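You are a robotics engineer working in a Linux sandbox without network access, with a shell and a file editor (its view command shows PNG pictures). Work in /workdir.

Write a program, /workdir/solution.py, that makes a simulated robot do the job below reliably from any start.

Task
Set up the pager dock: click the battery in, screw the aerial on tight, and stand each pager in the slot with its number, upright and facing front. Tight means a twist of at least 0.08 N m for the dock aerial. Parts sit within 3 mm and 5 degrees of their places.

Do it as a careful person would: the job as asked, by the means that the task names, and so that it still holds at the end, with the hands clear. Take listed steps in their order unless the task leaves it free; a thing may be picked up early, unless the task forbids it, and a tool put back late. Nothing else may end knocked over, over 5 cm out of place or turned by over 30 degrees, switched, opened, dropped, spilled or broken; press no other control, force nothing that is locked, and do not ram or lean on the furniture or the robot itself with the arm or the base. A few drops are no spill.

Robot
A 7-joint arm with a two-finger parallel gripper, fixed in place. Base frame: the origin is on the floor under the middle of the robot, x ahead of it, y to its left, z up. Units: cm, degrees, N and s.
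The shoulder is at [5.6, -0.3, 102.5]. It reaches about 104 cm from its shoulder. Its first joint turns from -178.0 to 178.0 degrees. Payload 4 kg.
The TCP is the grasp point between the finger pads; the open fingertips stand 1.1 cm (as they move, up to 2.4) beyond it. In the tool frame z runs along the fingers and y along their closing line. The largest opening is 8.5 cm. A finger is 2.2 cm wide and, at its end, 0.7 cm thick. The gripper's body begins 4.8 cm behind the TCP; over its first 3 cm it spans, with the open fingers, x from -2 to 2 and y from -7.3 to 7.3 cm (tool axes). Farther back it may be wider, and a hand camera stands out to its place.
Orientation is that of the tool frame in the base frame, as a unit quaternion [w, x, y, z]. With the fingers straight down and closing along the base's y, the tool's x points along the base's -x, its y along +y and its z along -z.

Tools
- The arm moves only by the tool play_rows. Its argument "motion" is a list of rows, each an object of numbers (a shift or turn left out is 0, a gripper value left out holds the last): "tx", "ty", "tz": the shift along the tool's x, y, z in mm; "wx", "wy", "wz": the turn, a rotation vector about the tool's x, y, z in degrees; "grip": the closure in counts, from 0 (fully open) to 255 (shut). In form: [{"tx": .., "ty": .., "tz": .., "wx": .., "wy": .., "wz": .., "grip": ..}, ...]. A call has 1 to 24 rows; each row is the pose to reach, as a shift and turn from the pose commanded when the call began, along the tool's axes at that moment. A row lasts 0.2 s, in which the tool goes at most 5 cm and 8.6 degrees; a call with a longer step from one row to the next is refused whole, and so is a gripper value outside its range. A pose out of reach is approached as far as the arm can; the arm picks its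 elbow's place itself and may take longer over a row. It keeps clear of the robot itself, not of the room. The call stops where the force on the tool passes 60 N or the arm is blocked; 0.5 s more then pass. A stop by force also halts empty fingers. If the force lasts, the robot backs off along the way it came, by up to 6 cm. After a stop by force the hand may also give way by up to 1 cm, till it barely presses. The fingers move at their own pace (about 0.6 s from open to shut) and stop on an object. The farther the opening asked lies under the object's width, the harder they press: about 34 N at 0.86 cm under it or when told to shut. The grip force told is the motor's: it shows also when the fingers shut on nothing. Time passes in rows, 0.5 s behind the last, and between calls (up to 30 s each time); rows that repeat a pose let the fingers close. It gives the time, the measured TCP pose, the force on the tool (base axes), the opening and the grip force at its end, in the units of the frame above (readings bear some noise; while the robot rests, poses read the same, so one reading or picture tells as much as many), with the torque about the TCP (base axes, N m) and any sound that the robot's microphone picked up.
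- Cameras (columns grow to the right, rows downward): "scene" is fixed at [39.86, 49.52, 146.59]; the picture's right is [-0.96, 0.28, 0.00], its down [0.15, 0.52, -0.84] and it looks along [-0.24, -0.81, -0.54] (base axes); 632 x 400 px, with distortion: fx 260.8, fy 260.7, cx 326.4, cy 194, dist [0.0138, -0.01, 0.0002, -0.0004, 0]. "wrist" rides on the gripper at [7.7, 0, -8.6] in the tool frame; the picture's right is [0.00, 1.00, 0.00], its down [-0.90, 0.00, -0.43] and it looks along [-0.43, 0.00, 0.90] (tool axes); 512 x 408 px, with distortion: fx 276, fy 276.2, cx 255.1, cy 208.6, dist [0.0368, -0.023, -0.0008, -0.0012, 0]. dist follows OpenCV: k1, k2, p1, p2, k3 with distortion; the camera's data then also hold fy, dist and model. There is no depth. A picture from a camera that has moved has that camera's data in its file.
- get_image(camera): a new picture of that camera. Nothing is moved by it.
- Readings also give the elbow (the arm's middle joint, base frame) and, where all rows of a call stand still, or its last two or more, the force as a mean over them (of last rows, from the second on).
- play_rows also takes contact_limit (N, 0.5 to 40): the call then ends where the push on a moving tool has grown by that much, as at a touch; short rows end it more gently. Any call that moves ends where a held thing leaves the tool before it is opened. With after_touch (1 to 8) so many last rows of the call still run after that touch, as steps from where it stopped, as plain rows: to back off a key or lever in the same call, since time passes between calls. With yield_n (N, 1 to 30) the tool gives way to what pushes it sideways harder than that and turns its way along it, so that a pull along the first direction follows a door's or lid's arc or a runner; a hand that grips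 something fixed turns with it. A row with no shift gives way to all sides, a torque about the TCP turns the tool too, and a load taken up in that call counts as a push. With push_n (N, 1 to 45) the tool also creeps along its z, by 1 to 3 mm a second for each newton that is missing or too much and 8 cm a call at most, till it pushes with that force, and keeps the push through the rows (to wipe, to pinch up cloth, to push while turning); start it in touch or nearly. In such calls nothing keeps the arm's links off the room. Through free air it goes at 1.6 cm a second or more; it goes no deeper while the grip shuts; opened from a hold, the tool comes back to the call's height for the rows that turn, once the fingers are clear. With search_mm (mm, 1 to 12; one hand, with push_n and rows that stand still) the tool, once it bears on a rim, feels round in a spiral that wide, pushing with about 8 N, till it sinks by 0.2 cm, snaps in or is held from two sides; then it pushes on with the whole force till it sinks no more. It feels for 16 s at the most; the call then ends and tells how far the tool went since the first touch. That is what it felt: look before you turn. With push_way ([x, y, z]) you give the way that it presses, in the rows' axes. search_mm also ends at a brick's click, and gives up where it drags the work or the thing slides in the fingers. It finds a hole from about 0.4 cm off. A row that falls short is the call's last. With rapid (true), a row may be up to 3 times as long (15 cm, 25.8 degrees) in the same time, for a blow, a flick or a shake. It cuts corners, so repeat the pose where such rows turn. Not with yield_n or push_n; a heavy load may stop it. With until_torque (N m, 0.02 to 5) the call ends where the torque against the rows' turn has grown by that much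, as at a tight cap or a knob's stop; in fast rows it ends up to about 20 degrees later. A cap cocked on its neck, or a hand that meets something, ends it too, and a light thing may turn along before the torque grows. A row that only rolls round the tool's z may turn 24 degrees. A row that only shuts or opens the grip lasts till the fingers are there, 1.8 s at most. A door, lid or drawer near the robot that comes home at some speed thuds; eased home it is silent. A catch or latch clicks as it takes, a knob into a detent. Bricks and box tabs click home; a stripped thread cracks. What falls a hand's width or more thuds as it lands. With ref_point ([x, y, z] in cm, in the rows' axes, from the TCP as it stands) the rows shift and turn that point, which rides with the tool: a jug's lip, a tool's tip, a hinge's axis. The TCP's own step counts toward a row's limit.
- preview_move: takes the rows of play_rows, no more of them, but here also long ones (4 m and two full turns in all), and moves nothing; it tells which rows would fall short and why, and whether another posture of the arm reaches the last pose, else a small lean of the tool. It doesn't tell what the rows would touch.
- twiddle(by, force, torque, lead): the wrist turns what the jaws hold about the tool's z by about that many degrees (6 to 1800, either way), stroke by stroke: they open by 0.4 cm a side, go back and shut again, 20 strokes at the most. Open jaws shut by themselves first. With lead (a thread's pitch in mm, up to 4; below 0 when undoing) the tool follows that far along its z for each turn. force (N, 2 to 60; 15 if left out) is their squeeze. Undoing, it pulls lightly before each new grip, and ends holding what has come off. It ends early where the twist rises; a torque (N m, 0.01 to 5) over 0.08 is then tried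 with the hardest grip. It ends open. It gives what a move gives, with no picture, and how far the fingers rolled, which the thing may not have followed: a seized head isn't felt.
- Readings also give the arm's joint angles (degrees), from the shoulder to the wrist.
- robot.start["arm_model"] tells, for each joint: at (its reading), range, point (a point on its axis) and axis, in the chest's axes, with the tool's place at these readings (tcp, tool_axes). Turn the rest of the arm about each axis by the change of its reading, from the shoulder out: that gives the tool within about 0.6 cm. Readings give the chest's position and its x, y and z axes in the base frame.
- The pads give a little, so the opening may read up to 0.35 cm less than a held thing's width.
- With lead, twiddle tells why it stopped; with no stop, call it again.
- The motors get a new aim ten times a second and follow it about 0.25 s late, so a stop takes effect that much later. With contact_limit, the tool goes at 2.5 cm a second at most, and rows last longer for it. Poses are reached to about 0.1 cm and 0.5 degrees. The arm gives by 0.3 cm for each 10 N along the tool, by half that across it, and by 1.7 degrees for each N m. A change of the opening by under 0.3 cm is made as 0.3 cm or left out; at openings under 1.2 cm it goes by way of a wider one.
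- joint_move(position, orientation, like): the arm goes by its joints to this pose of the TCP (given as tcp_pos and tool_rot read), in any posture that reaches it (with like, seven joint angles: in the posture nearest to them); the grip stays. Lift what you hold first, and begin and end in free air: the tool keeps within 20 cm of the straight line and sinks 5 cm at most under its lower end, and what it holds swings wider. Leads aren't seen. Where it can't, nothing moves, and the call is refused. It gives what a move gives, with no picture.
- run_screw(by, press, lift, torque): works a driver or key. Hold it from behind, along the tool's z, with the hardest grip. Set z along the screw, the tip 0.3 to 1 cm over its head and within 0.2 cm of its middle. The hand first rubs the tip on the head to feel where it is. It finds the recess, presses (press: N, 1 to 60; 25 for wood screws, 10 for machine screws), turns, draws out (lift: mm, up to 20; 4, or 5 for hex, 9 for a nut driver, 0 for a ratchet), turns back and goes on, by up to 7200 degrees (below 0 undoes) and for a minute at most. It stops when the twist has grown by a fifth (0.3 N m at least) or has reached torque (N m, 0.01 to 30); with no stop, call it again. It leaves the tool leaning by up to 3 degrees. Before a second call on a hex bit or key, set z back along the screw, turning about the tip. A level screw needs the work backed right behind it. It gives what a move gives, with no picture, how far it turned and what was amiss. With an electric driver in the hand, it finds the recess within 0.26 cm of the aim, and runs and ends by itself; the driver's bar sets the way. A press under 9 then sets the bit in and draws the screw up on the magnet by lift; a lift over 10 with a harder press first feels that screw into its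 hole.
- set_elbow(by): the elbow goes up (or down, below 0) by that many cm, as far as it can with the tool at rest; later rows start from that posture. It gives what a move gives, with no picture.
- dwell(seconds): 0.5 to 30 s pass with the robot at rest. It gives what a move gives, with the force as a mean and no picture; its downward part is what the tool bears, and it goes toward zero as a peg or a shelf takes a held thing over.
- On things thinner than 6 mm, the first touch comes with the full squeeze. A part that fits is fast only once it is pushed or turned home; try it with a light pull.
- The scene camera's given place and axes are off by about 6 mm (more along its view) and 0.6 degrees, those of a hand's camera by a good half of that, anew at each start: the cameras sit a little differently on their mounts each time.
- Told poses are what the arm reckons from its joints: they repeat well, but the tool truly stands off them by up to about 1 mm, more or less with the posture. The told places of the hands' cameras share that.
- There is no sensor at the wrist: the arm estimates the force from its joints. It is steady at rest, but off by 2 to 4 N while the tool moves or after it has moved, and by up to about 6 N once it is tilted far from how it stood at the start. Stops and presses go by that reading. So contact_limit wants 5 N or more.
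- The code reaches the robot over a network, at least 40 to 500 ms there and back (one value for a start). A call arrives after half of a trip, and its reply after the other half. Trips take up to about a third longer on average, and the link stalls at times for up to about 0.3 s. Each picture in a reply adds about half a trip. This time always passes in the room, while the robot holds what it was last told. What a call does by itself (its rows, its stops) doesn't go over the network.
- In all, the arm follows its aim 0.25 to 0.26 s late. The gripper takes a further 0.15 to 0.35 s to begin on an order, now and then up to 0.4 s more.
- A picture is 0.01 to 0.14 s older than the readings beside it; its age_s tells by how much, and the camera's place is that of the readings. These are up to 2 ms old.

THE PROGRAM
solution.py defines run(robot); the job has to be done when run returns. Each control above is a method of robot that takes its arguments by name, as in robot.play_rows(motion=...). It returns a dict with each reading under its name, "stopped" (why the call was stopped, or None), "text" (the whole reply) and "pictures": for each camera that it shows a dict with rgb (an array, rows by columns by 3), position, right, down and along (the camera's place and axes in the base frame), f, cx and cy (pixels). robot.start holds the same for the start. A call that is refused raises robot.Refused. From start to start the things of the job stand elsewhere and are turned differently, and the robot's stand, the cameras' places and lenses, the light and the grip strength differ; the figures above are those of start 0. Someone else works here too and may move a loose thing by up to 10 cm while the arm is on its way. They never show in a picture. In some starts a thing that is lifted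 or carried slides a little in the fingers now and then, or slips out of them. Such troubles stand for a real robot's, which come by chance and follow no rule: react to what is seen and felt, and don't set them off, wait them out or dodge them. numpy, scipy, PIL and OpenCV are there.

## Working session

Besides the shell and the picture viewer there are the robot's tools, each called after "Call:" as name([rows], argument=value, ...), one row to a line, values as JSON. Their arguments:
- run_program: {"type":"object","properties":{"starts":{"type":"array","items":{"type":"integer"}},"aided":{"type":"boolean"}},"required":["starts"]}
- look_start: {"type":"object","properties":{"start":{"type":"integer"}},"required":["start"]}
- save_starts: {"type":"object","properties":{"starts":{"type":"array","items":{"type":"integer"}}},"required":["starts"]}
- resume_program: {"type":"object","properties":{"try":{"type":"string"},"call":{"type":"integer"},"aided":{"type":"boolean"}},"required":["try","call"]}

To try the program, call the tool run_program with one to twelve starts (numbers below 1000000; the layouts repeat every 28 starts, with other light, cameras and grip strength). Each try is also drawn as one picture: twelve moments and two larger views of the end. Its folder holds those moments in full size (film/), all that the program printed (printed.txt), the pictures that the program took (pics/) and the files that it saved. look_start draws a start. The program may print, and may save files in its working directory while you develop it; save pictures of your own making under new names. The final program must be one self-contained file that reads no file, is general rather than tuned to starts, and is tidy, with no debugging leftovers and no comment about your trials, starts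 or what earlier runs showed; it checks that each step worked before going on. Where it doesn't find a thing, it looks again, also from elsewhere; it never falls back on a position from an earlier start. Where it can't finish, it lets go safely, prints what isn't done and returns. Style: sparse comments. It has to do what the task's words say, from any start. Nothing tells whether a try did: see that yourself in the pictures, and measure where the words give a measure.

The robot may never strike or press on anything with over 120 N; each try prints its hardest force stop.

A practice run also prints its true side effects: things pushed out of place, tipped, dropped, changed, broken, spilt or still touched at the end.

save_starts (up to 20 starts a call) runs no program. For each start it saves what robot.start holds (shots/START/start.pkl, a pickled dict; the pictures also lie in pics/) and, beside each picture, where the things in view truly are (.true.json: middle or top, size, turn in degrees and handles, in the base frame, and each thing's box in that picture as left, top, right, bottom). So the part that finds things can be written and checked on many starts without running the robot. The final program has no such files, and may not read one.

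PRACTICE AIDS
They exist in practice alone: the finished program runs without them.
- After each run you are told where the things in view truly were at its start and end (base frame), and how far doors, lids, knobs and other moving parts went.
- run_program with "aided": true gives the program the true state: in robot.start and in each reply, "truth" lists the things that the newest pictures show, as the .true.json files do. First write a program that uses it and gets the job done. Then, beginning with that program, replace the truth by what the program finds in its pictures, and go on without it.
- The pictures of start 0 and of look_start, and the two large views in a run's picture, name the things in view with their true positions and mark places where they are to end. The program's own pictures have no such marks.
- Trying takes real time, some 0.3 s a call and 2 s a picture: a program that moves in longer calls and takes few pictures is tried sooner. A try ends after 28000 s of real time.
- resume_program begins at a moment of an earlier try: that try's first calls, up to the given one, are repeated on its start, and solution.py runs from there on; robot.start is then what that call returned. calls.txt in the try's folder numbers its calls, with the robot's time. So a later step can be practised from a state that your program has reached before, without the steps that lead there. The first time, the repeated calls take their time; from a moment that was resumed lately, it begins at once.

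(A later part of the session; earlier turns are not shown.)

Call:
run_program(starts=[412,413,414,415,416,417,418,419,420,421,422,423])

```text
start 412: the program ran to its end; ended at 1194 s after 523 calls; force stops 0; side effects: none; picture: runs/033_start412/film.png
truly, at the start (base frame, cm): number six pager middle [57.2, -7.8, 91.6], turned -161.0 degrees; number three pager middle [46.1, -13.4, 91.6], turned -133.0 degrees; number eight pager middle [39.5, -19.8, 91.6], turned -132.0 degrees; number one pager middle [34.8, -26.0, 91.6], turned -135.0 degrees; number four pager middle [27.7, -29.5, 91.6], turned -135.0 degrees; number seven pager middle [21.7, -35.8, 91.6], turned -125.0 degrees; number two pager middle [57.1, -23.8, 91.6], turned -147.0 degrees; number five pager middle [39.7, -51.0, 91.6], turned -113.0 degrees; dock battery middle [56.1, -54.8, 92.0], turned 42.0 degrees; dock aerial middle [62.2, -16.3, 94.4], turned -153.0 degrees
truly, at the end (base frame, cm): number six pager middle [43.5, -35.8, 97.7], turned -135.0 degrees; number three pager middle [51.0, -33.1, 97.7], turned -135.0 degrees; number eight pager middle [48.3, -40.6, 97.7], turned -135.0 degrees; number one pager middle [46.1, -28.3, 97.7], turned -135.0 degrees; number four pager middle [53.3, -35.5, 97.7], turned -135.0 degrees; number seven pager middle [45.9, -38.2, 97.7], turned -135.0 degrees; number two pager middle [48.6, -30.7, 97.7], turned -135.0 degrees; number five pager middle [41.1, -33.4, 97.7], turned -135.0 degrees; dock battery middle [56.6, -39.5, 94.2], turned -135.0 degrees; dock aerial middle [50.7, -45.7, 97.0], turned 132.0 degrees; pager dock middle [49.2, -36.4, 93.1], turned -135.0 degrees; lid middle [65.4, -30.0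, 111.9], turned -135.0 degrees; water bottle middle [65.4, -30.0, 101.5], turned -135.0 degrees; rubber stamp middle [62.9, -44.5, 94.8], turned -135.0 degrees; lid middle [73.3, -22.4, 102.5], turned -135.0 degrees; takeaway cup middle [73.2, -22.3, 96.5], turned -135.0 degrees
truly, parts that move: print key slides from 0 (shut) to 2 (open) mm: -0 at the start, -0 to -0 on the way, -0 at the end; power slider slides from 0 (shut) to 12 (open) mm: 12 at the start, 12 to 12 on the way, 12 at the end; microwave door turns from 0 (shut) to 100 (open) degrees: 0 at the start, 0 to 0 on the way, 0 at the end; paper lid turns from 0 (shut) to 100 (open) degrees: -0 at the start, -0 to -0 on the way, -0 at the end
The dock is set up.

start 413: the program ran to its end; ended at 960 s after 518 calls; force stops 0; side effects: none; picture: runs/033_start413/film.png
truly, at the start (base frame, cm): number six pager middle [58.6, -13.0, 91.6], turned -143.0 degrees; number three pager middle [53.2, -21.0, 91.6], turned -163.0 degrees; number eight pager middle [47.5, -27.1, 91.6], turned -135.0 degrees; number one pager middle [41.3, -32.3, 91.6], turned -144.0 degrees; number four pager middle [35.6, -37.8, 91.6], turned -132.0 degrees; number seven pager middle [30.3, -44.6, 91.6], turned -114.0 degrees; number two pager middle [62.6, -30.0, 91.6], turned -145.0 degrees; number five pager middle [38.9, -52.9, 91.6], turned -141.0 degrees; dock battery middle [49.8, -57.2, 92.0], turned -148.0 degrees; dock aerial middle [69.2, -23.1, 94.4], turned -114.0 degrees; pager dock middle [56.2, -43.5, 93.1], turned -135.0 degrees
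truly, at the end (base frame, cm): number six pager middle [50.5, -42.8, 97.7], turned -136.0 degrees; number three pager middle [58.0, -40.2, 97.7], turned -135.0 degrees; number eight pager middle [55.2, -47.7, 97.7], turned -136.0 degrees; number one pager middle [53.2, -35.4, 97.7], turned -136.0 degrees; number four pager middle [60.4, -42.7, 97.7], turned -136.0 degrees; number seven pager middle [52.9, -45.3, 97.7], turned -136.0 degrees; number two pager middle [55.6, -37.8, 97.7], turned -136.0 degrees; number five pager middle [48.1, -40.4, 97.7], turned -136.0 degrees; dock battery middle [63.5, -46.7, 94.2], turned -136.0 degrees; dock aerial middle [57.6, -52.8, 97.0], turned -160.0 degrees; pager dock middle [56.1, -43.4, 93.1], turned -136.0 degrees; lid middle [72.5, -37.1, 111.9], turned -135.0 degrees; water bottle middle [72.5, -37.1, 101.5], turned -135.0 degrees; rubber stamp middle [70.0, -51.6, 94.8], turned -135.0 degrees; lid middle [80.4, -29.4, 102.5], turned -135.0 degrees; takeaway cup middle [80.3, -29.3, 96.5], turned -135.0 degrees
truly, parts that move: microwave door turns from 0 (shut) to 100 (open) degrees: 0 at the start, 0 to 0 on the way, 0 at the end; power slider slides from 0 (shut) to 12 (open) mm: 12 at the start, 12 to 12 on the way, 12 at the end; print key slides from 0 (shut) to 2 (open) mm: -0 at the start, -0 to -0 on the way, -0 at the end; paper lid turns from 0 (shut) to 100 (open) degrees: -0 at the start, -0 to -0 on the way, -0 at the end
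Trouble: the aerial isn't where it was.
Trouble: the pager 6 isn't where it was.
Trouble: the pager 6 isn't in the fingers.
Trouble: the arm stopped in row 6: the held thing left the tool.
The dock is set up.

start 414: the program ran to its end; ended at 970 s after 443 calls; force stops 0; side effects: none; picture: runs/033_start414/film.png
truly, at the start (base frame, cm): number six pager middle [51.6, -47.5, 91.6], turned -163.0 degrees; number three pager middle [36.5, -42.3, 91.6], turned -178.0 degrees; number eight pager middle [27.8, -41.7, 91.6], turned -173.0 degrees; number one pager middle [21.0, -42.6, 91.6], turned 178.0 degrees; number four pager middle [14.2, -41.0, 91.6], turned -178.0 degrees; number seven pager middle [6.3, -42.4, 91.6], turned -169.0 degrees; number two pager middle [37.5, -55.7, 91.6], turned -175.0 degrees; number five pager middle [6.6, -54.5, 91.6], turned 151.0 degrees; dock battery middle [10.5, -76.1, 92.0], turned 175.0 degrees; dock aerial middle [44.4, -48.1, 94.4], turned -179.0 degrees; microwave door middle [-25.4, -65.8, 99.1], turned to 0.0 degrees (shut 0.0, open 100.0)
truly, at the end (base frame, cm): number six pager middle [20.3, -56.1, 97.7], turned -180.0 degrees; number three pager middle [27.5, -59.6, 97.7], turned 180.0 degrees; number eight pager middle [20.3, -63.0, 97.7], turned 180.0 degrees; number one pager middle [27.6, -52.7, 97.7], turned -180.0 degrees; number four pager middle [27.5, -62.9, 97.7], turned -180.0 degrees; number seven pager middle [20.3, -59.5, 97.7], turned 180.0 degrees; number two pager middle [27.6, -56.1, 97.7], turned 180.0 degrees; number five pager middle [20.4, -52.7, 97.7], turned 180.0 degrees; dock battery middle [27.0, -68.0, 94.2], turned 180.0 degrees; dock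 aerial middle [18.5, -68.2, 97.0], turned 150.0 degrees; lid middle [40.0, -67.5, 111.9], turned 180.0 degrees; pager dock middle [24.0, -60.5, 93.1], turned 180.0 degrees; water bottle middle [40.0, -67.5, 101.5], turned 180.0 degrees; rubber stamp middle [28.0, -76.0, 94.8], turned 180.0 degrees; lid middle [51.0, -67.7, 102.5], turned 180.0 degrees; takeaway cup middle [51.0, -67.5, 96.5], turned 180.0 degrees
truly, parts that move: microwave door turns from 0 (shut) to 100 (open) degrees: 0 at the start, 0 to 0 on the way, 0 at the end; print key slides from 0 (shut) to 2 (open) mm: -0 at the start, -0 to -0 on the way, -0 at the end; power slider slides from 0 (shut) to 12 (open) mm: 12 at the start, 12 to 12 on the way, 12 at the end; ink pad lid turns from 0 (shut) to 180 (open) degrees: 180 at the start, 180 to 180 on the way, 180 at the end
The dock is set up.

start 415: the program ran to its end; ended at 929 s after 494 calls; force stops 0; side effects: none; picture: runs/033_start415/film.png
truly, at the start (base frame, cm): number six pager middle [64.5, -15.9, 91.6], turned -135.0 degrees; number three pager middle [46.9, -17.9, 91.6], turned -144.0 degrees; number eight pager middle [40.7, -27.6, 91.6], turned -148.0 degrees; number one pager middle [34.1, -32.6, 91.6], turned -138.0 degrees; number four pager middle [29.3, -38.3, 91.6], turned -129.0 degrees; number seven pager middle [22.2, -43.2, 91.6], turned -142.0 degrees; number two pager middle [57.1, -28.9, 91.6], turned -131.0 degrees; number five pager middle [34.9, -53.0, 91.6], turned -153.0 degrees; dock battery middle [52.7, -59.2, 92.0], turned -140.0 degrees; dock aerial middle [63.8, -26.3, 94.4], turned -108.0 degrees; pager dock middle [49.2, -43.5, 93.1], turned -135.0 degrees
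truly, at the end (base frame, cm): number six pager middle [43.5, -42.9, 97.7], turned -135.0 degrees; number three pager middle [51.0, -40.2, 97.7], turned -135.0 degrees; number eight pager middle [48.3, -47.8, 97.7], turned -135.0 degrees; number one pager middle [46.2, -35.4, 97.7], turned -135.0 degrees; number four pager middle [53.4, -42.6, 97.7], turned -135.0 degrees; number seven pager middle [45.9, -45.2, 97.7], turned -135.0 degrees; number two pager middle [48.6, -37.8, 97.7], turned -135.0 degrees; number five pager middle [41.1, -40.5, 97.7], turned -135.0 degrees; dock battery middle [56.6, -46.7, 94.2], turned -135.0 degrees; dock aerial middle [50.7, -52.8, 97.0], turned -123.0 degrees; pager dock middle [49.1, -43.5, 93.1], turned -135.0 degrees; lid middle [65.4, -37.1, 111.9], turned -135.0 degrees; water bottle middle [65.4, -37.1, 101.5], turned -135.0 degrees; rubber stamp middle [62.9, -51.6, 94.8], turned -135.0 degrees; lid middle [73.3, -29.4, 102.5], turned -135.0 degrees; takeaway cup middle [73.2, -29.3, 96.5], turned -135.0 degrees
truly, parts that move: power slider slides from 0 (shut) to 12 (open) mm: 12 at the start, 12 to 12 on the way, 12 at the end; microwave door turns from 0 (shut) to 100 (open) degrees: 0 at the start, 0 to 0 on the way, 0 at the end; print key slides from 0 (shut) to 2 (open) mm: -0 at the start, -0 to -0 on the way, -0 at the end; right bench cupboard door turns from 0 (shut) to 108 (open) degrees: 0 at the start, 0 to 0 on the way, 0 at the end
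The dock is set up.

start 416: the program ran to its end; ended at 1049 s after 504 calls; force stops 0; side effects: none; picture: runs/033_start416/film.png
truly, at the start (base frame, cm): number six pager middle [48.2, -13.8, 91.6], turned -125.0 degrees; number three pager middle [42.4, -18.1, 91.6], turned -133.0 degrees; number eight pager middle [37.4, -24.0, 91.6], turned -125.0 degrees; number one pager middle [30.6, -27.0, 91.6], turned -135.0 degrees; number four pager middle [24.7, -33.1, 91.6], turned -140.0 degrees; number seven pager middle [20.2, -39.7, 91.6], turned -140.0 degrees; number two pager middle [52.2, -26.1, 91.6], turned -136.0 degrees; number five pager middle [29.9, -48.2, 91.6], turned -147.0 degrees; dock battery middle [35.9, -57.2, 92.0], turned -154.0 degrees; dock aerial middle [57.8, -20.4, 91.8], turned 46.0 degrees; microwave door middle [14.4, -78.6, 99.1], turned to 0.0 degrees (shut 0.0, open 100.0)
truly, at the end (base frame, cm): number six pager middle [39.9, -39.4, 97.7], turned -135.0 degrees; number three pager middle [47.4, -36.7, 97.7], turned -135.0 degrees; number eight pager middle [44.8, -44.2, 97.7], turned -135.0 degrees; number one pager middle [42.7, -31.9, 97.7], turned -135.0 degrees; number four pager middle [49.8, -39.1, 97.7], turned -135.0 degrees; number seven pager middle [42.4, -41.8, 97.7], turned -135.0 degrees; number two pager middle [45.0, -34.3, 97.7], turned -135.0 degrees; number five pager middle [37.6, -37.0, 97.7], turned -135.0 degrees; dock battery middle [53.0, -43.1, 94.2], turned -135.0 degrees; dock aerial middle [47.2, -49.3, 97.0], turned -154.0 degrees; pager dock middle [45.6, -39.9, 93.1], turned -135.0 degrees; water bottle middle [61.9, -33.6, 101.5], turned -135.0 degrees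; lid middle [69.8, -25.9, 102.5], turned -135.0 degrees; rubber stamp middle [59.4, -48.1, 94.8], turned -135.0 degrees; takeaway cup middle [69.6, -25.8, 96.5], turned -135.0 degrees; order card middle [75.0, -38.2, 90.9], turned -135.0 degrees
truly, parts that move: microwave door turns from 0 (shut) to 100 (open) degrees: 0 at the start, 0 to 0 on the way, 0 at the end; power slider slides from 0 (shut) to 12 (open) mm: 12 at the start, 12 to 12 on the way, 12 at the end; print key slides from 0 (shut) to 2 (open) mm: -0 at the start, -0 to -0 on the way, -0 at the end; kitchen scale tare button slides from 0 (shut) to 2 (open) mm: -0 at the start, -0 to -0 on the way, -0 at the end
Trouble: the arm stopped in row 1: the held thing left the tool.
The dock is set up.

start 417: the program ran to its end; ended at 976 s after 472 calls; force stops 0; side effects: none; picture: runs/033_start417/film.png
truly, at the start (base frame, cm): number six pager middle [53.8, -6.0, 91.6], turned -164.0 degrees; number three pager middle [42.4, -10.3, 91.6], turned -129.0 degrees; number eight pager middle [35.5, -16.8, 91.6], turned -136.0 degrees; number one pager middle [29.7, -20.9, 91.6], turned -134.0 degrees; number four pager middle [26.8, -27.8, 91.6], turned -139.0 degrees; number seven pager middle [19.2, -32.1, 91.6], turned -133.0 degrees; number two pager middle [53.5, -19.9, 91.6], turned -136.0 degrees; number five pager middle [27.6, -42.0, 91.6], turned -140.0 degrees; dock battery middle [38.5, -50.7, 92.0], turned -58.0 degrees; dock aerial middle [57.7, -16.5, 94.4], turned -117.0 degrees; pager dock middle [45.6, -32.9, 93.1], turned -135.0 degrees; lid middle [61.9, -26.5, 111.9], turned -135.0 degrees; water bottle middle [61.9, -26.5, 101.5], turned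 -135.0 degrees; rubber stamp middle [59.4, -41.0, 94.8], turned -135.0 degrees; lid middle [69.8, -18.8, 102.5], turned -135.0 degrees; takeaway cup middle [69.7, -18.7, 96.5], turned -135.0 degrees
truly, at the end (base frame, cm): number six pager middle [39.9, -32.3, 97.7], turned -135.0 degrees; number three pager middle [47.4, -29.6, 97.7], turned -135.0 degrees; number eight pager middle [44.8, -37.1, 97.7], turned -135.0 degrees; number one pager middle [42.6, -24.8, 97.7], turned -135.0 degrees; number four pager middle [49.9, -32.0, 97.7], turned -135.0 degrees; number seven pager middle [42.3, -34.7, 97.7], turned -135.0 degrees; number two pager middle [45.1, -27.2, 97.7], turned -135.0 degrees; number five pager middle [37.5, -30.0, 97.7], turned -135.0 degrees; dock battery middle [53.0, -36.1, 94.2], turned -135.0 degrees; dock aerial middle [47.1, -42.2, 97.0], turned 169.0 degrees; pager dock middle [45.6, -32.9, 93.1], turned -135.0 degrees; lid middle [61.9, -26.5, 111.9], turned -135.0 degrees; water bottle middle [61.9, -26.5, 101.5], turned -135.0 degrees; rubber stamp middle [59.4, -41.0, 94.8], turned -135.0 degrees; lid middle [69.8, -18.8, 102.5], turned -135.0 degrees; takeaway cup middle [69.7, -18.7, 96.5], turned -135.0 degrees
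truly, parts that move: microwave door turns from 0 (shut) to 100 (open) degrees: 0 at the start, 0 to 0 on the way, 0 at the end; power slider slides from 0 (shut) to 12 (open) mm: 12 at the start, 12 to 12 on the way, 12 at the end; print key slides from 0 (shut) to 2 (open) mm: -0 at the start, -0 to -0 on the way, -0 at the end; paper lid turns from 0 (shut) to 100 (open) degrees: -0 at the start, -0 to -0 on the way, -0 at the end
The dock is set up.

start 418: the program ran to its end; ended at 1124 s after 569 calls; force stops 0; side effects: none; picture: runs/033_start418/film.png
truly, at the start (base frame, cm): number six pager middle [59.1, -9.1, 91.6], turned -124.0 degrees; number three pager middle [52.2, -12.9, 91.6], turned -132.0 degrees; number eight pager middle [49.1, -20.1, 91.6], turned -141.0 degrees; number one pager middle [39.6, -24.8, 91.6], turned -138.0 degrees; number four pager middle [36.5, -30.7, 91.6], turned -136.0 degrees; number seven pager middle [31.2, -35.0, 91.6], turned -143.0 degrees; number two pager middle [63.7, -24.7, 91.6], turned -139.0 degrees; number five pager middle [40.0, -45.9, 91.6], turned -120.0 degrees; dock battery middle [48.1, -53.3, 92.0], turned -120.0 degrees; dock aerial middle [67.2, -15.3, 91.8], turned 39.0 degrees; pager dock middle [56.2, -36.4, 93.1], turned -135.0 degrees
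truly, at the end (base frame, cm): number six pager middle [50.6, -35.8, 97.7], turned -135.0 degrees; number three pager middle [58.1, -33.1, 97.7], turned -135.0 degrees; number eight pager middle [55.4, -40.7, 97.7], turned -135.0 degrees; number one pager middle [53.2, -28.4, 97.7], turned -135.0 degrees; number four pager middle [60.5, -35.5, 97.7], turned -135.0 degrees; number seven pager middle [53.0, -38.3, 97.7], turned -135.0 degrees; number two pager middle [55.7, -30.8, 97.7], turned -135.0 degrees; number five pager middle [48.2, -33.4, 97.7], turned -135.0 degrees; dock battery middle [63.7, -39.5, 94.2], turned -135.0 degrees; dock aerial middle [57.8, -45.7, 97.0], turned 63.0 degrees; pager dock middle [56.2, -36.4, 93.1], turned -135.0 degrees; lid middle [72.5, -30.0, 111.9], turned -135.0 degrees; water bottle middle [72.5, -30.0, 101.5], turned -135.0 degrees; rubber stamp middle [70.0, -44.5, 94.8], turned -135.0 degrees; lid middle [80.4, -22.4, 102.5], turned -135.0 degrees; takeaway cup middle [80.3, -22.3, 96.5], turned -135.0 degrees
truly, parts that move: microwave door turns from 0 (shut) to 100 (open) degrees: 0 at the start, 0 to 0 on the way, 0 at the end; power slider slides from 0 (shut) to 12 (open) mm: 12 at the start, 12 to 12 on the way, 12 at the end; print key slides from 0 (shut) to 2 (open) mm: -0 at the start, -0 to -0 on the way, -0 at the end; paper lid turns from 0 (shut) to 100 (open) degrees: -0 at the start, -0 to -0 on the way, -0 at the end
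Trouble: the arm stopped in row 14: the held thing left the tool.
Trouble: the pager 8 isn't where it was.
Trouble: the pager 8 isn't in the fingers.
Trouble: the pager 5 isn't in the fingers.
The dock is set up.

start 419: the program ran to its end; ended at 1062 s after 473 calls; force stops 0; side effects: none; picture: runs/033_start419/film.png
truly, at the start (base frame, cm): number six pager middle [50.7, -15.6, 91.6], turned -142.0 degrees; number three pager middle [45.6, -20.1, 91.6], turned -132.0 degrees; number eight pager middle [39.3, -26.7, 91.6], turned -127.0 degrees; number one pager middle [34.4, -32.6, 91.6], turned -143.0 degrees; number four pager middle [28.9, -38.5, 91.6], turned -137.0 degrees; number seven pager middle [21.7, -44.1, 91.6], turned -125.0 degrees; number two pager middle [57.8, -30.7, 91.6], turned -134.0 degrees; number five pager middle [37.5, -55.3, 91.6], turned -154.0 degrees; dock battery middle [43.3, -62.9, 92.0], turned -117.0 degrees; dock aerial middle [61.9, -21.4, 94.4], turned -143.0 degrees; pager dock middle [49.2, -43.5, 93.1], turned -135.0 degrees; lid middle [65.4, -37.1, 111.9], turned -135.0 degrees; water bottle middle [65.4, -37.1, 101.5], turned -135.0 degrees
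truly, at the end (base frame, cm): number six pager middle [43.6, -42.9, 97.7], turned -134.0 degrees; number three pager middle [51.0, -40.2, 97.7], turned -135.0 degrees; number eight pager middle [48.4, -47.7, 97.7], turned -135.0 degrees; number one pager middle [46.2, -35.4, 97.7], turned -135.0 degrees; number four pager middle [53.4, -42.7, 97.7], turned -135.0 degrees; number seven pager middle [46.0, -45.3, 97.7], turned -135.0 degrees; number two pager middle [48.6, -37.8, 97.7], turned -135.0 degrees; number five pager middle [41.1, -40.5, 97.7], turned -135.0 degrees; dock battery middle [56.6, -46.6, 94.2], turned -135.0 degrees; dock aerial middle [50.7, -52.8, 97.0], turned -156.0 degrees; pager dock middle [49.2, -43.5, 93.1], turned -135.0 degrees; lid middle [65.4, -37.1, 111.9], turned -135.0 degrees; water bottle middle [65.4, -37.1, 101.5], turned -135.0 degrees; rubber stamp middle [62.9, -51.6, 94.8], turned -135.0 degrees; lid middle [73.3, -29.4, 102.5], turned -135.0 degrees; takeaway cup middle [73.2, -29.3, 96.5], turned -135.0 degrees
truly, parts that move: microwave door turns from 0 (shut) to 100 (open) degrees: 0 at the start, 0 to 0 on the way, 0 at the end; power slider slides from 0 (shut) to 12 (open) mm: 12 at the start, 12 to 12 on the way, 12 at the end; print key slides from 0 (shut) to 2 (open) mm: -0 at the start, -0 to -0 on the way, -0 at the end; paper lid turns from 0 (shut) to 100 (open) degrees: -0 at the start, -0 to -0 on the way, -0 at the end; microwave turntable turns from 0 (shut) to 90 (open) degrees: 0 at the start, 0 to 0 on the way, 0 at the end; ink pad lid turns from 0 (shut) to 180 (open) degrees: 180 at the start, 180 to 180 on the way, 180 at the end
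Trouble: the battery isn't where it was.
The dock is set up.

start 420: the program ran to its end; ended at 960 s after 471 calls; force stops 0; side effects: none; picture: runs/033_start420/film.png
truly, at the start (base frame, cm): number six pager middle [42.1, -51.5, 91.6], turned 153.0 degrees; number three pager middle [28.9, -42.3, 91.6], turned 170.0 degrees; number eight pager middle [19.7, -43.7, 91.6], turned -173.0 degrees; number one pager middle [10.4, -41.7, 91.6], turned 178.0 degrees; number four pager middle [3.9, -43.9, 91.6], turned 179.0 degrees; number seven pager middle [-4.0, -42.0, 91.6], turned -180.0 degrees; number two pager middle [28.9, -57.8, 91.6], turned 177.0 degrees; number five pager middle [-2.4, -58.6, 91.6], turned -161.0 degrees; dock battery middle [-1.7, -68.9, 92.0], turned 171.0 degrees; dock aerial middle [34.2, -56.4, 94.4], turned 175.0 degrees; lid middle [30.0, -67.5, 111.9], turned 180.0 degrees; lid middle [41.0, -67.7, 102.5], turned 180.0 degrees
truly, at the end (base frame, cm): number six pager middle [10.3, -56.1, 97.7], turned -180.0 degrees; number three pager middle [17.5, -59.5, 97.7], turned 180.0 degrees; number eight pager middle [10.3, -62.9, 97.7], turned 180.0 degrees; number one pager middle [17.5, -52.7, 97.7], turned 180.0 degrees; number four pager middle [17.6, -62.9, 97.7], turned 180.0 degrees; number seven pager middle [10.3, -59.5, 97.7], turned 180.0 degrees; number two pager middle [17.5, -56.1, 97.7], turned 180.0 degrees; number five pager middle [10.3, -52.7, 97.7], turned -180.0 degrees; dock battery middle [16.9, -68.0, 94.2], turned 180.0 degrees; dock aerial middle [8.4, -68.2, 97.0], turned 114.0 degrees; pager dock middle [14.0, -60.5, 93.1], turned 180.0 degrees; lid middle [30.0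, -67.5, 111.9], turned 180.0 degrees; water bottle middle [30.0, -67.5, 101.5], turned 180.0 degrees; rubber stamp middle [18.0, -76.0, 94.8], turned 180.0 degrees; lid middle [41.0, -67.7, 102.5], turned 180.0 degrees; takeaway cup middle [41.0, -67.5, 96.5], turned 180.0 degrees
truly, parts that move: power slider slides from 0 (shut) to 12 (open) mm: 12 at the start, 12 to 12 on the way, 12 at the end; print key slides from 0 (shut) to 2 (open) mm: -0 at the start, -0 to -0 on the way, -0 at the end; microwave door turns from 0 (shut) to 100 (open) degrees: 0 at the start, 0 to 0 on the way, 0 at the end
Trouble: the pager 7 isn't where it was.
The dock is set up.

start 421: the program ran to its end; ended at 1240 s after 495 calls; force stops 0; side effects: none; picture: runs/033_start421/film.png
truly, at the start (base frame, cm): number six pager middle [53.2, -10.2, 91.6], turned -156.0 degrees; number three pager middle [39.8, -18.0, 91.6], turned -128.0 degrees; number eight pager middle [36.1, -25.6, 91.6], turned -132.0 degrees; number one pager middle [30.0, -28.7, 91.6], turned -133.0 degrees; number four pager middle [24.9, -34.9, 91.6], turned -141.0 degrees; number seven pager middle [17.9, -40.0, 91.6], turned -144.0 degrees; number two pager middle [52.9, -27.3, 91.6], turned -136.0 degrees; number five pager middle [31.1, -52.7, 91.6], turned -153.0 degrees; dock battery middle [41.6, -57.8, 92.0], turned -19.0 degrees; dock aerial middle [59.9, -18.2, 91.8], turned 73.0 degrees; lid middle [61.9, -33.6, 111.9], turned -135.0 degrees; lid middle [69.8, -25.9, 102.5], turned -135.0 degrees
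truly, at the end (base frame, cm): number six pager middle [40.0, -39.4, 97.7], turned -135.0 degrees; number three pager middle [47.4, -36.8, 97.7], turned -135.0 degrees; number eight pager middle [44.7, -44.3, 97.7], turned -135.0 degrees; number one pager middle [42.7, -31.9, 97.7], turned -135.0 degrees; number four pager middle [49.8, -39.2, 97.7], turned -135.0 degrees; number seven pager middle [42.4, -41.8, 97.7], turned -135.0 degrees; number two pager middle [45.1, -34.3, 97.7], turned -135.0 degrees; number five pager middle [37.6, -37.0, 97.7], turned -135.0 degrees; dock battery middle [53.0, -43.2, 94.2], turned -135.0 degrees; dock aerial middle [47.1, -49.3, 97.0], turned 154.0 degrees; lid middle [61.9, -33.6, 111.9], turned -135.0 degrees; pager dock middle [45.6, -40.0, 93.1], turned -135.0 degrees; water bottle middle [61.9, -33.6, 101.5], turned -135.0 degrees; lid middle [69.8, -25.9, 102.5], turned -135.0 degrees; rubber stamp middle [59.4, -48.1, 94.8], turned -135.0 degrees; takeaway cup middle [69.6, -25.8, 96.5], turned -135.0 degrees
truly, parts that move: power slider slides from 0 (shut) to 12 (open) mm: 12 at the start, 12 to 12 on the way, 12 at the end; print key slides from 0 (shut) to 2 (open) mm: -0 at the start, -0 to -0 on the way, -0 at the end; microwave door turns from 0 (shut) to 100 (open) degrees: 0 at the start, 0 to 0 on the way, 0 at the end; paper lid turns from 0 (shut) to 100 (open) degrees: -0 at the start, -0 to -0 on the way, -0 at the end
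The dock is set up.

start 422: the program ran to its end; ended at 967 s after 489 calls; force stops 0; side effects: none; picture: runs/033_start422/film.png
truly, at the start (base frame, cm): number six pager middle [36.7, -48.7, 91.6], turned 152.0 degrees; number three pager middle [25.0, -47.3, 91.6], turned 178.0 degrees; number eight pager middle [18.0, -47.3, 91.6], turned 179.0 degrees; number one pager middle [11.4, -45.9, 91.6], turned -175.0 degrees; number four pager middle [4.6, -48.9, 91.6], turned 178.0 degrees; number seven pager middle [-3.4, -48.6, 91.6], turned -167.0 degrees; number two pager middle [29.6, -61.4, 91.6], turned 175.0 degrees; number five pager middle [-3.3, -66.4, 91.6], turned 160.0 degrees; dock battery middle [-1.3, -78.2, 92.0], turned 150.0 degrees; dock aerial middle [36.6, -60.1, 94.4], turned -153.0 degrees; pager dock middle [14.0, -65.5, 93.1], turned 180.0 degrees; lid middle [30.0, -72.5, 111.9], turned 180.0 degrees; water bottle middle [30.0, -72.5, 101.5], turned 180.0 degrees
truly, at the end (base frame, cm): number six pager middle [10.5, -60.8, 97.7], turned 179.0 degrees; number three pager middle [17.5, -64.4, 97.7], turned 179.0 degrees; number eight pager middle [10.3, -67.6, 97.7], turned 178.0 degrees; number one pager middle [17.8, -57.6, 97.7], turned 179.0 degrees; number four pager middle [17.5, -67.8, 97.7], turned 179.0 degrees; number seven pager middle [10.4, -64.2, 97.7], turned 178.0 degrees; number two pager middle [17.6, -60.9, 97.7], turned 178.0 degrees; number five pager middle [10.6, -57.4, 97.7], turned 178.0 degrees; dock battery middle [16.7, -72.8, 94.2], turned 178.0 degrees; dock aerial middle [8.2, -72.8, 97.0], turned 175.0 degrees; pager dock middle [13.9, -65.2, 93.1], turned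 178.0 degrees; lid middle [30.0, -72.5, 111.9], turned 180.0 degrees; water bottle middle [30.0, -72.5, 101.5], turned 180.0 degrees; rubber stamp middle [18.0, -81.0, 94.8], turned 180.0 degrees; lid middle [41.0, -72.7, 102.5], turned 180.0 degrees; takeaway cup middle [41.0, -72.5, 96.5], turned 180.0 degrees
truly, parts that move: power slider slides from 0 (shut) to 12 (open) mm: 12 at the start, 12 to 12 on the way, 12 at the end; microwave door turns from 0 (shut) to 100 (open) degrees: 0 at the start, 0 to 0 on the way, 0 at the end; print key slides from 0 (shut) to 2 (open) mm: -0 at the start, -0 to -0 on the way, -0 at the end; paper lid turns from 0 (shut) to 100 (open) degrees: -0 at the start, -0 to -0 on the way, -0 at the end
The dock is set up.

start 423: the program ran to its end; ended at 1020 s after 503 calls; force stops 0; side effects: none; picture: runs/033_start423/film.png
truly, at the start (base frame, cm): number six pager middle [58.3, -8.8, 91.6], turned -147.0 degrees; number three pager middle [45.9, -12.4, 91.6], turned -132.0 degrees; number eight pager middle [40.5, -17.4, 91.6], turned -144.0 degrees; number one pager middle [34.3, -24.4, 91.6], turned -139.0 degrees; number four pager middle [27.8, -29.7, 91.6], turned -132.0 degrees; number seven pager middle [24.5, -36.4, 91.6], turned -125.0 degrees; number two pager middle [54.2, -21.7, 91.6], turned -126.0 degrees; number five pager middle [35.1, -43.1, 91.6], turned -135.0 degrees; dock battery middle [39.4, -51.6, 92.0], turned -128.0 degrees; dock aerial middle [64.3, -19.0, 94.4], turned -130.0 degrees; pager dock middle [49.2, -36.4, 93.1], turned -135.0 degrees
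truly, at the end (base frame, cm): number six pager middle [43.5, -35.9, 97.7], turned -135.0 degrees; number three pager middle [51.0, -33.2, 97.7], turned -135.0 degrees; number eight pager middle [48.4, -40.6, 97.7], turned -135.0 degrees; number one pager middle [46.2, -28.4, 97.7], turned -135.0 degrees; number four pager middle [53.4, -35.6, 97.7], turned -135.0 degrees; number seven pager middle [46.0, -38.2, 97.7], turned -135.0 degrees; number two pager middle [48.6, -30.8, 97.7], turned -135.0 degrees; number five pager middle [41.1, -33.4, 97.7], turned -135.0 degrees; dock battery middle [56.6, -39.6, 94.2], turned -135.0 degrees; dock aerial middle [50.8, -45.7, 97.0], turned -177.0 degrees; pager dock middle [49.2, -36.4, 93.1], turned -135.0 degrees; lid middle [65.4, -30.0, 111.9], turned -135.0 degrees; water bottle middle [65.4, -30.0, 101.5], turned -135.0 degrees; rubber stamp middle [62.9, -44.5, 94.8], turned -135.0 degrees; lid middle [73.3, -22.4, 102.5], turned -135.0 degrees; takeaway cup middle [73.2, -22.3, 96.5], turned -135.0 degrees
truly, parts that move: microwave door turns from 0 (shut) to 100 (open) degrees: 0 at the start, 0 to 0 on the way, 0 at the end; power slider slides from 0 (shut) to 12 (open) mm: 12 at the start, 12 to 12 on the way, 12 at the end; print key slides from 0 (shut) to 2 (open) mm: -0 at the start, -0 to -0 on the way, -0 at the end; paper lid turns from 0 (shut) to 100 (open) degrees: -0 at the start, -0 to -0 on the way, -0 at the end
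Trouble: the arm stopped in row 7: the held thing left the tool.
The dock is set up.
```

```bash
cd /workdir && md5sum solution.py dev/final_candidate.py runs/033_start423/solution.py && cat > /tmp/meas2.py <<'E'
import numpy as np
order=[6,3,8,1,4,7,2,5]
S=[(3.6 if n>4 else -3.6,-7.78+3.4*((n-1)%4)) for n in order]+[(-3.0,7.54),(5.5,7.73)]
R={412:(49.2,-36.4,-135,"43.5 -35.8 51.0 -33.1 48.3 -40.6 46.1 -28.3 53.3 -35.5 45.9 -38.2 48.6 -30.7 41.1 -33.4 56.6 -39.5 50.7 -45.7"),
413:(56.1,-43.4,-136,"50.5 -42.8 58.0 -40.2 55.2 -47.7 53.2 -35.4 60.4 -42.7 52.9 -45.3 55.6 -37.8 48.1 -40.4 63.5 -46.7 57.6 -52.8"),
414:(24.0,-60.5,180,"20.3 -56.1 27.5 -59.6 20.3 -63.0 27.6 -52.7 27.5 -62.9 20.3 -59.5 27.6 -56.1 20.4 -52.7 27.0 -68.0 18.5 -68.2"),
415:(49.1,-43.5,-135,"43.5 -42.9 51.0 -40.2 48.3 -47.8 46.2 -35.4 53.4 -42.6 45.9 -45.2 48.6 -37.8 41.1 -40.5 56.6 -46.7 50.7 -52.8"),
416:(45.6,-39.9,-135,"39.9 -39.4 47.4 -36.7 44.8 -44.2 42.7 -31.9 49.8 -39.1 42.4 -41.8 45.0 -34.3 37.6 -37.0 53.0 -43.1 47.2 -49.3"),
417:(45.6,-32.9,-135,"39.9 -32.3 47.4 -29.6 44.8 -37.1 42.6 -24.8 49.9 -32.0 42.3 -34.7 45.1 -27.2 37.5 -30.0 53.0 -36.1 47.1 -42.2"),
418:(56.2,-36.4,-135,"50.6 -35.8 58.1 -33.1 55.4 -40.7 53.2 -28.4 60.5 -35.5 53.0 -38.3 55.7 -30.8 48.2 -33.4 63.7 -39.5 57.8 -45.7"),
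419:(49.2,-43.5,-135,"43.6 -42.9 51.0 -40.2 48.4 -47.7 46.2 -35.4 53.4 -42.7 46.0 -45.3 48.6 -37.8 41.1 -40.5 56.6 -46.6 50.7 -52.8"),
420:(14.0,-60.5,180,"10.3 -56.1 17.5 -59.5 10.3 -62.9 17.5 -52.7 17.6 -62.9 10.3 -59.5 17.5 -56.1 10.3 -52.7 16.9 -68.0 8.4 -68.2"),
421:(45.6,-40.0,-135,"40.0 -39.4 47.4 -36.8 44.7 -44.3 42.7 -31.9 49.8 -39.2 42.4 -41.8 45.1 -34.3 37.6 -37.0 53.0 -43.2 47.1 -49.3"),
422:(13.9,-65.2,178,"10.5 -60.8 17.5 -64.4 10.3 -67.6 17.8 -57.6 17.5 -67.8 10.4 -64.2 17.6 -60.9 10.6 -57.4 16.7 -72.8 8.2 -72.8"),
423:(49.2,-36.4,-135,"43.5 -35.9 51.0 -33.2 48.4 -40.6 46.2 -28.4 53.4 -35.6 46.0 -38.2 48.6 -30.8 41.1 -33.4 56.6 -39.6 50.8 -45.7")}
for k,(x,y,a,s) in R.items():
    a=np.radians(a);M=np.array([[np.cos(a),-np.sin(a)],[np.sin(a),np.cos(a)]])
    e=np.linalg.norm((np.array(s.split(),float).reshape(-1,2)-[x,y])@M-S,axis=1)
    print(k,"largest offset mm",round(10*e.max(),1))
E
python3 /tmp/meas2.py; echo "tries with a part out of the fingers:"; grep -l -E "left the tool|isn't in the fingers" runs/03[23]_start4*/printed.txt; echo "with a part not where it was:"; grep -l "where it was" runs/03[23]_start4*/printed.txt; echo "finished:"; grep -l "The dock is set up" runs/03[23]_start4*/printed.txt | wc -l
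```

```text
ddae3252292ca5d27b75eedf37ce8e58  solution.py
ddae3252292ca5d27b75eedf37ce8e58  dev/final_candidate.py
ddae3252292ca5d27b75eedf37ce8e58  runs/033_start423/solution.py
412 largest offset mm 1.7
413 largest offset mm 1.3
414 largest offset mm 1.3
415 largest offset mm 1.6
416 largest offset mm 0.8
417 largest offset mm 0.9
418 largest offset mm 1.2
419 largest offset mm 1.2
420 largest offset mm 1.1
421 largest offset mm 0.9
422 largest offset mm 1.4
423 largest offset mm 0.8
tries with a part out of the fingers:
runs/032_start401/printed.txt
runs/032_start404/printed.txt
runs/032_start410/printed.txt
runs/032_start411/printed.txt
runs/033_start413/printed.txt
runs/033_start416/printed.txt
runs/033_start418/printed.txt
runs/033_start423/printed.txt
with a part not where it was:
runs/032_start400/printed.txt
runs/033_start413/printed.txt
runs/033_start418/printed.txt
runs/033_start419/printed.txt
runs/033_start420/printed.txt
finished:
24
```

View /workdir/runs/033_start422/film.png

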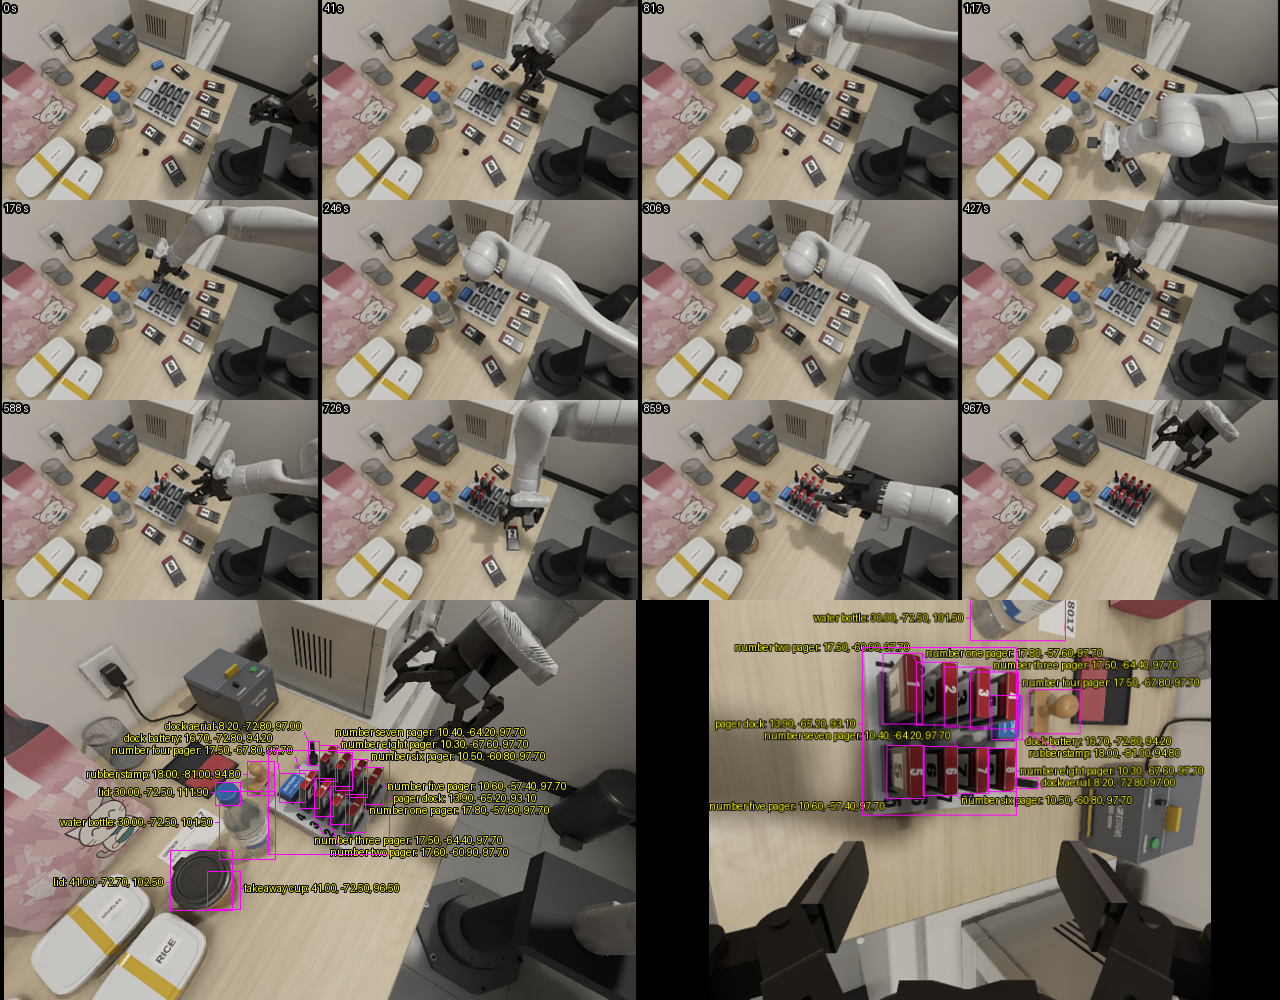

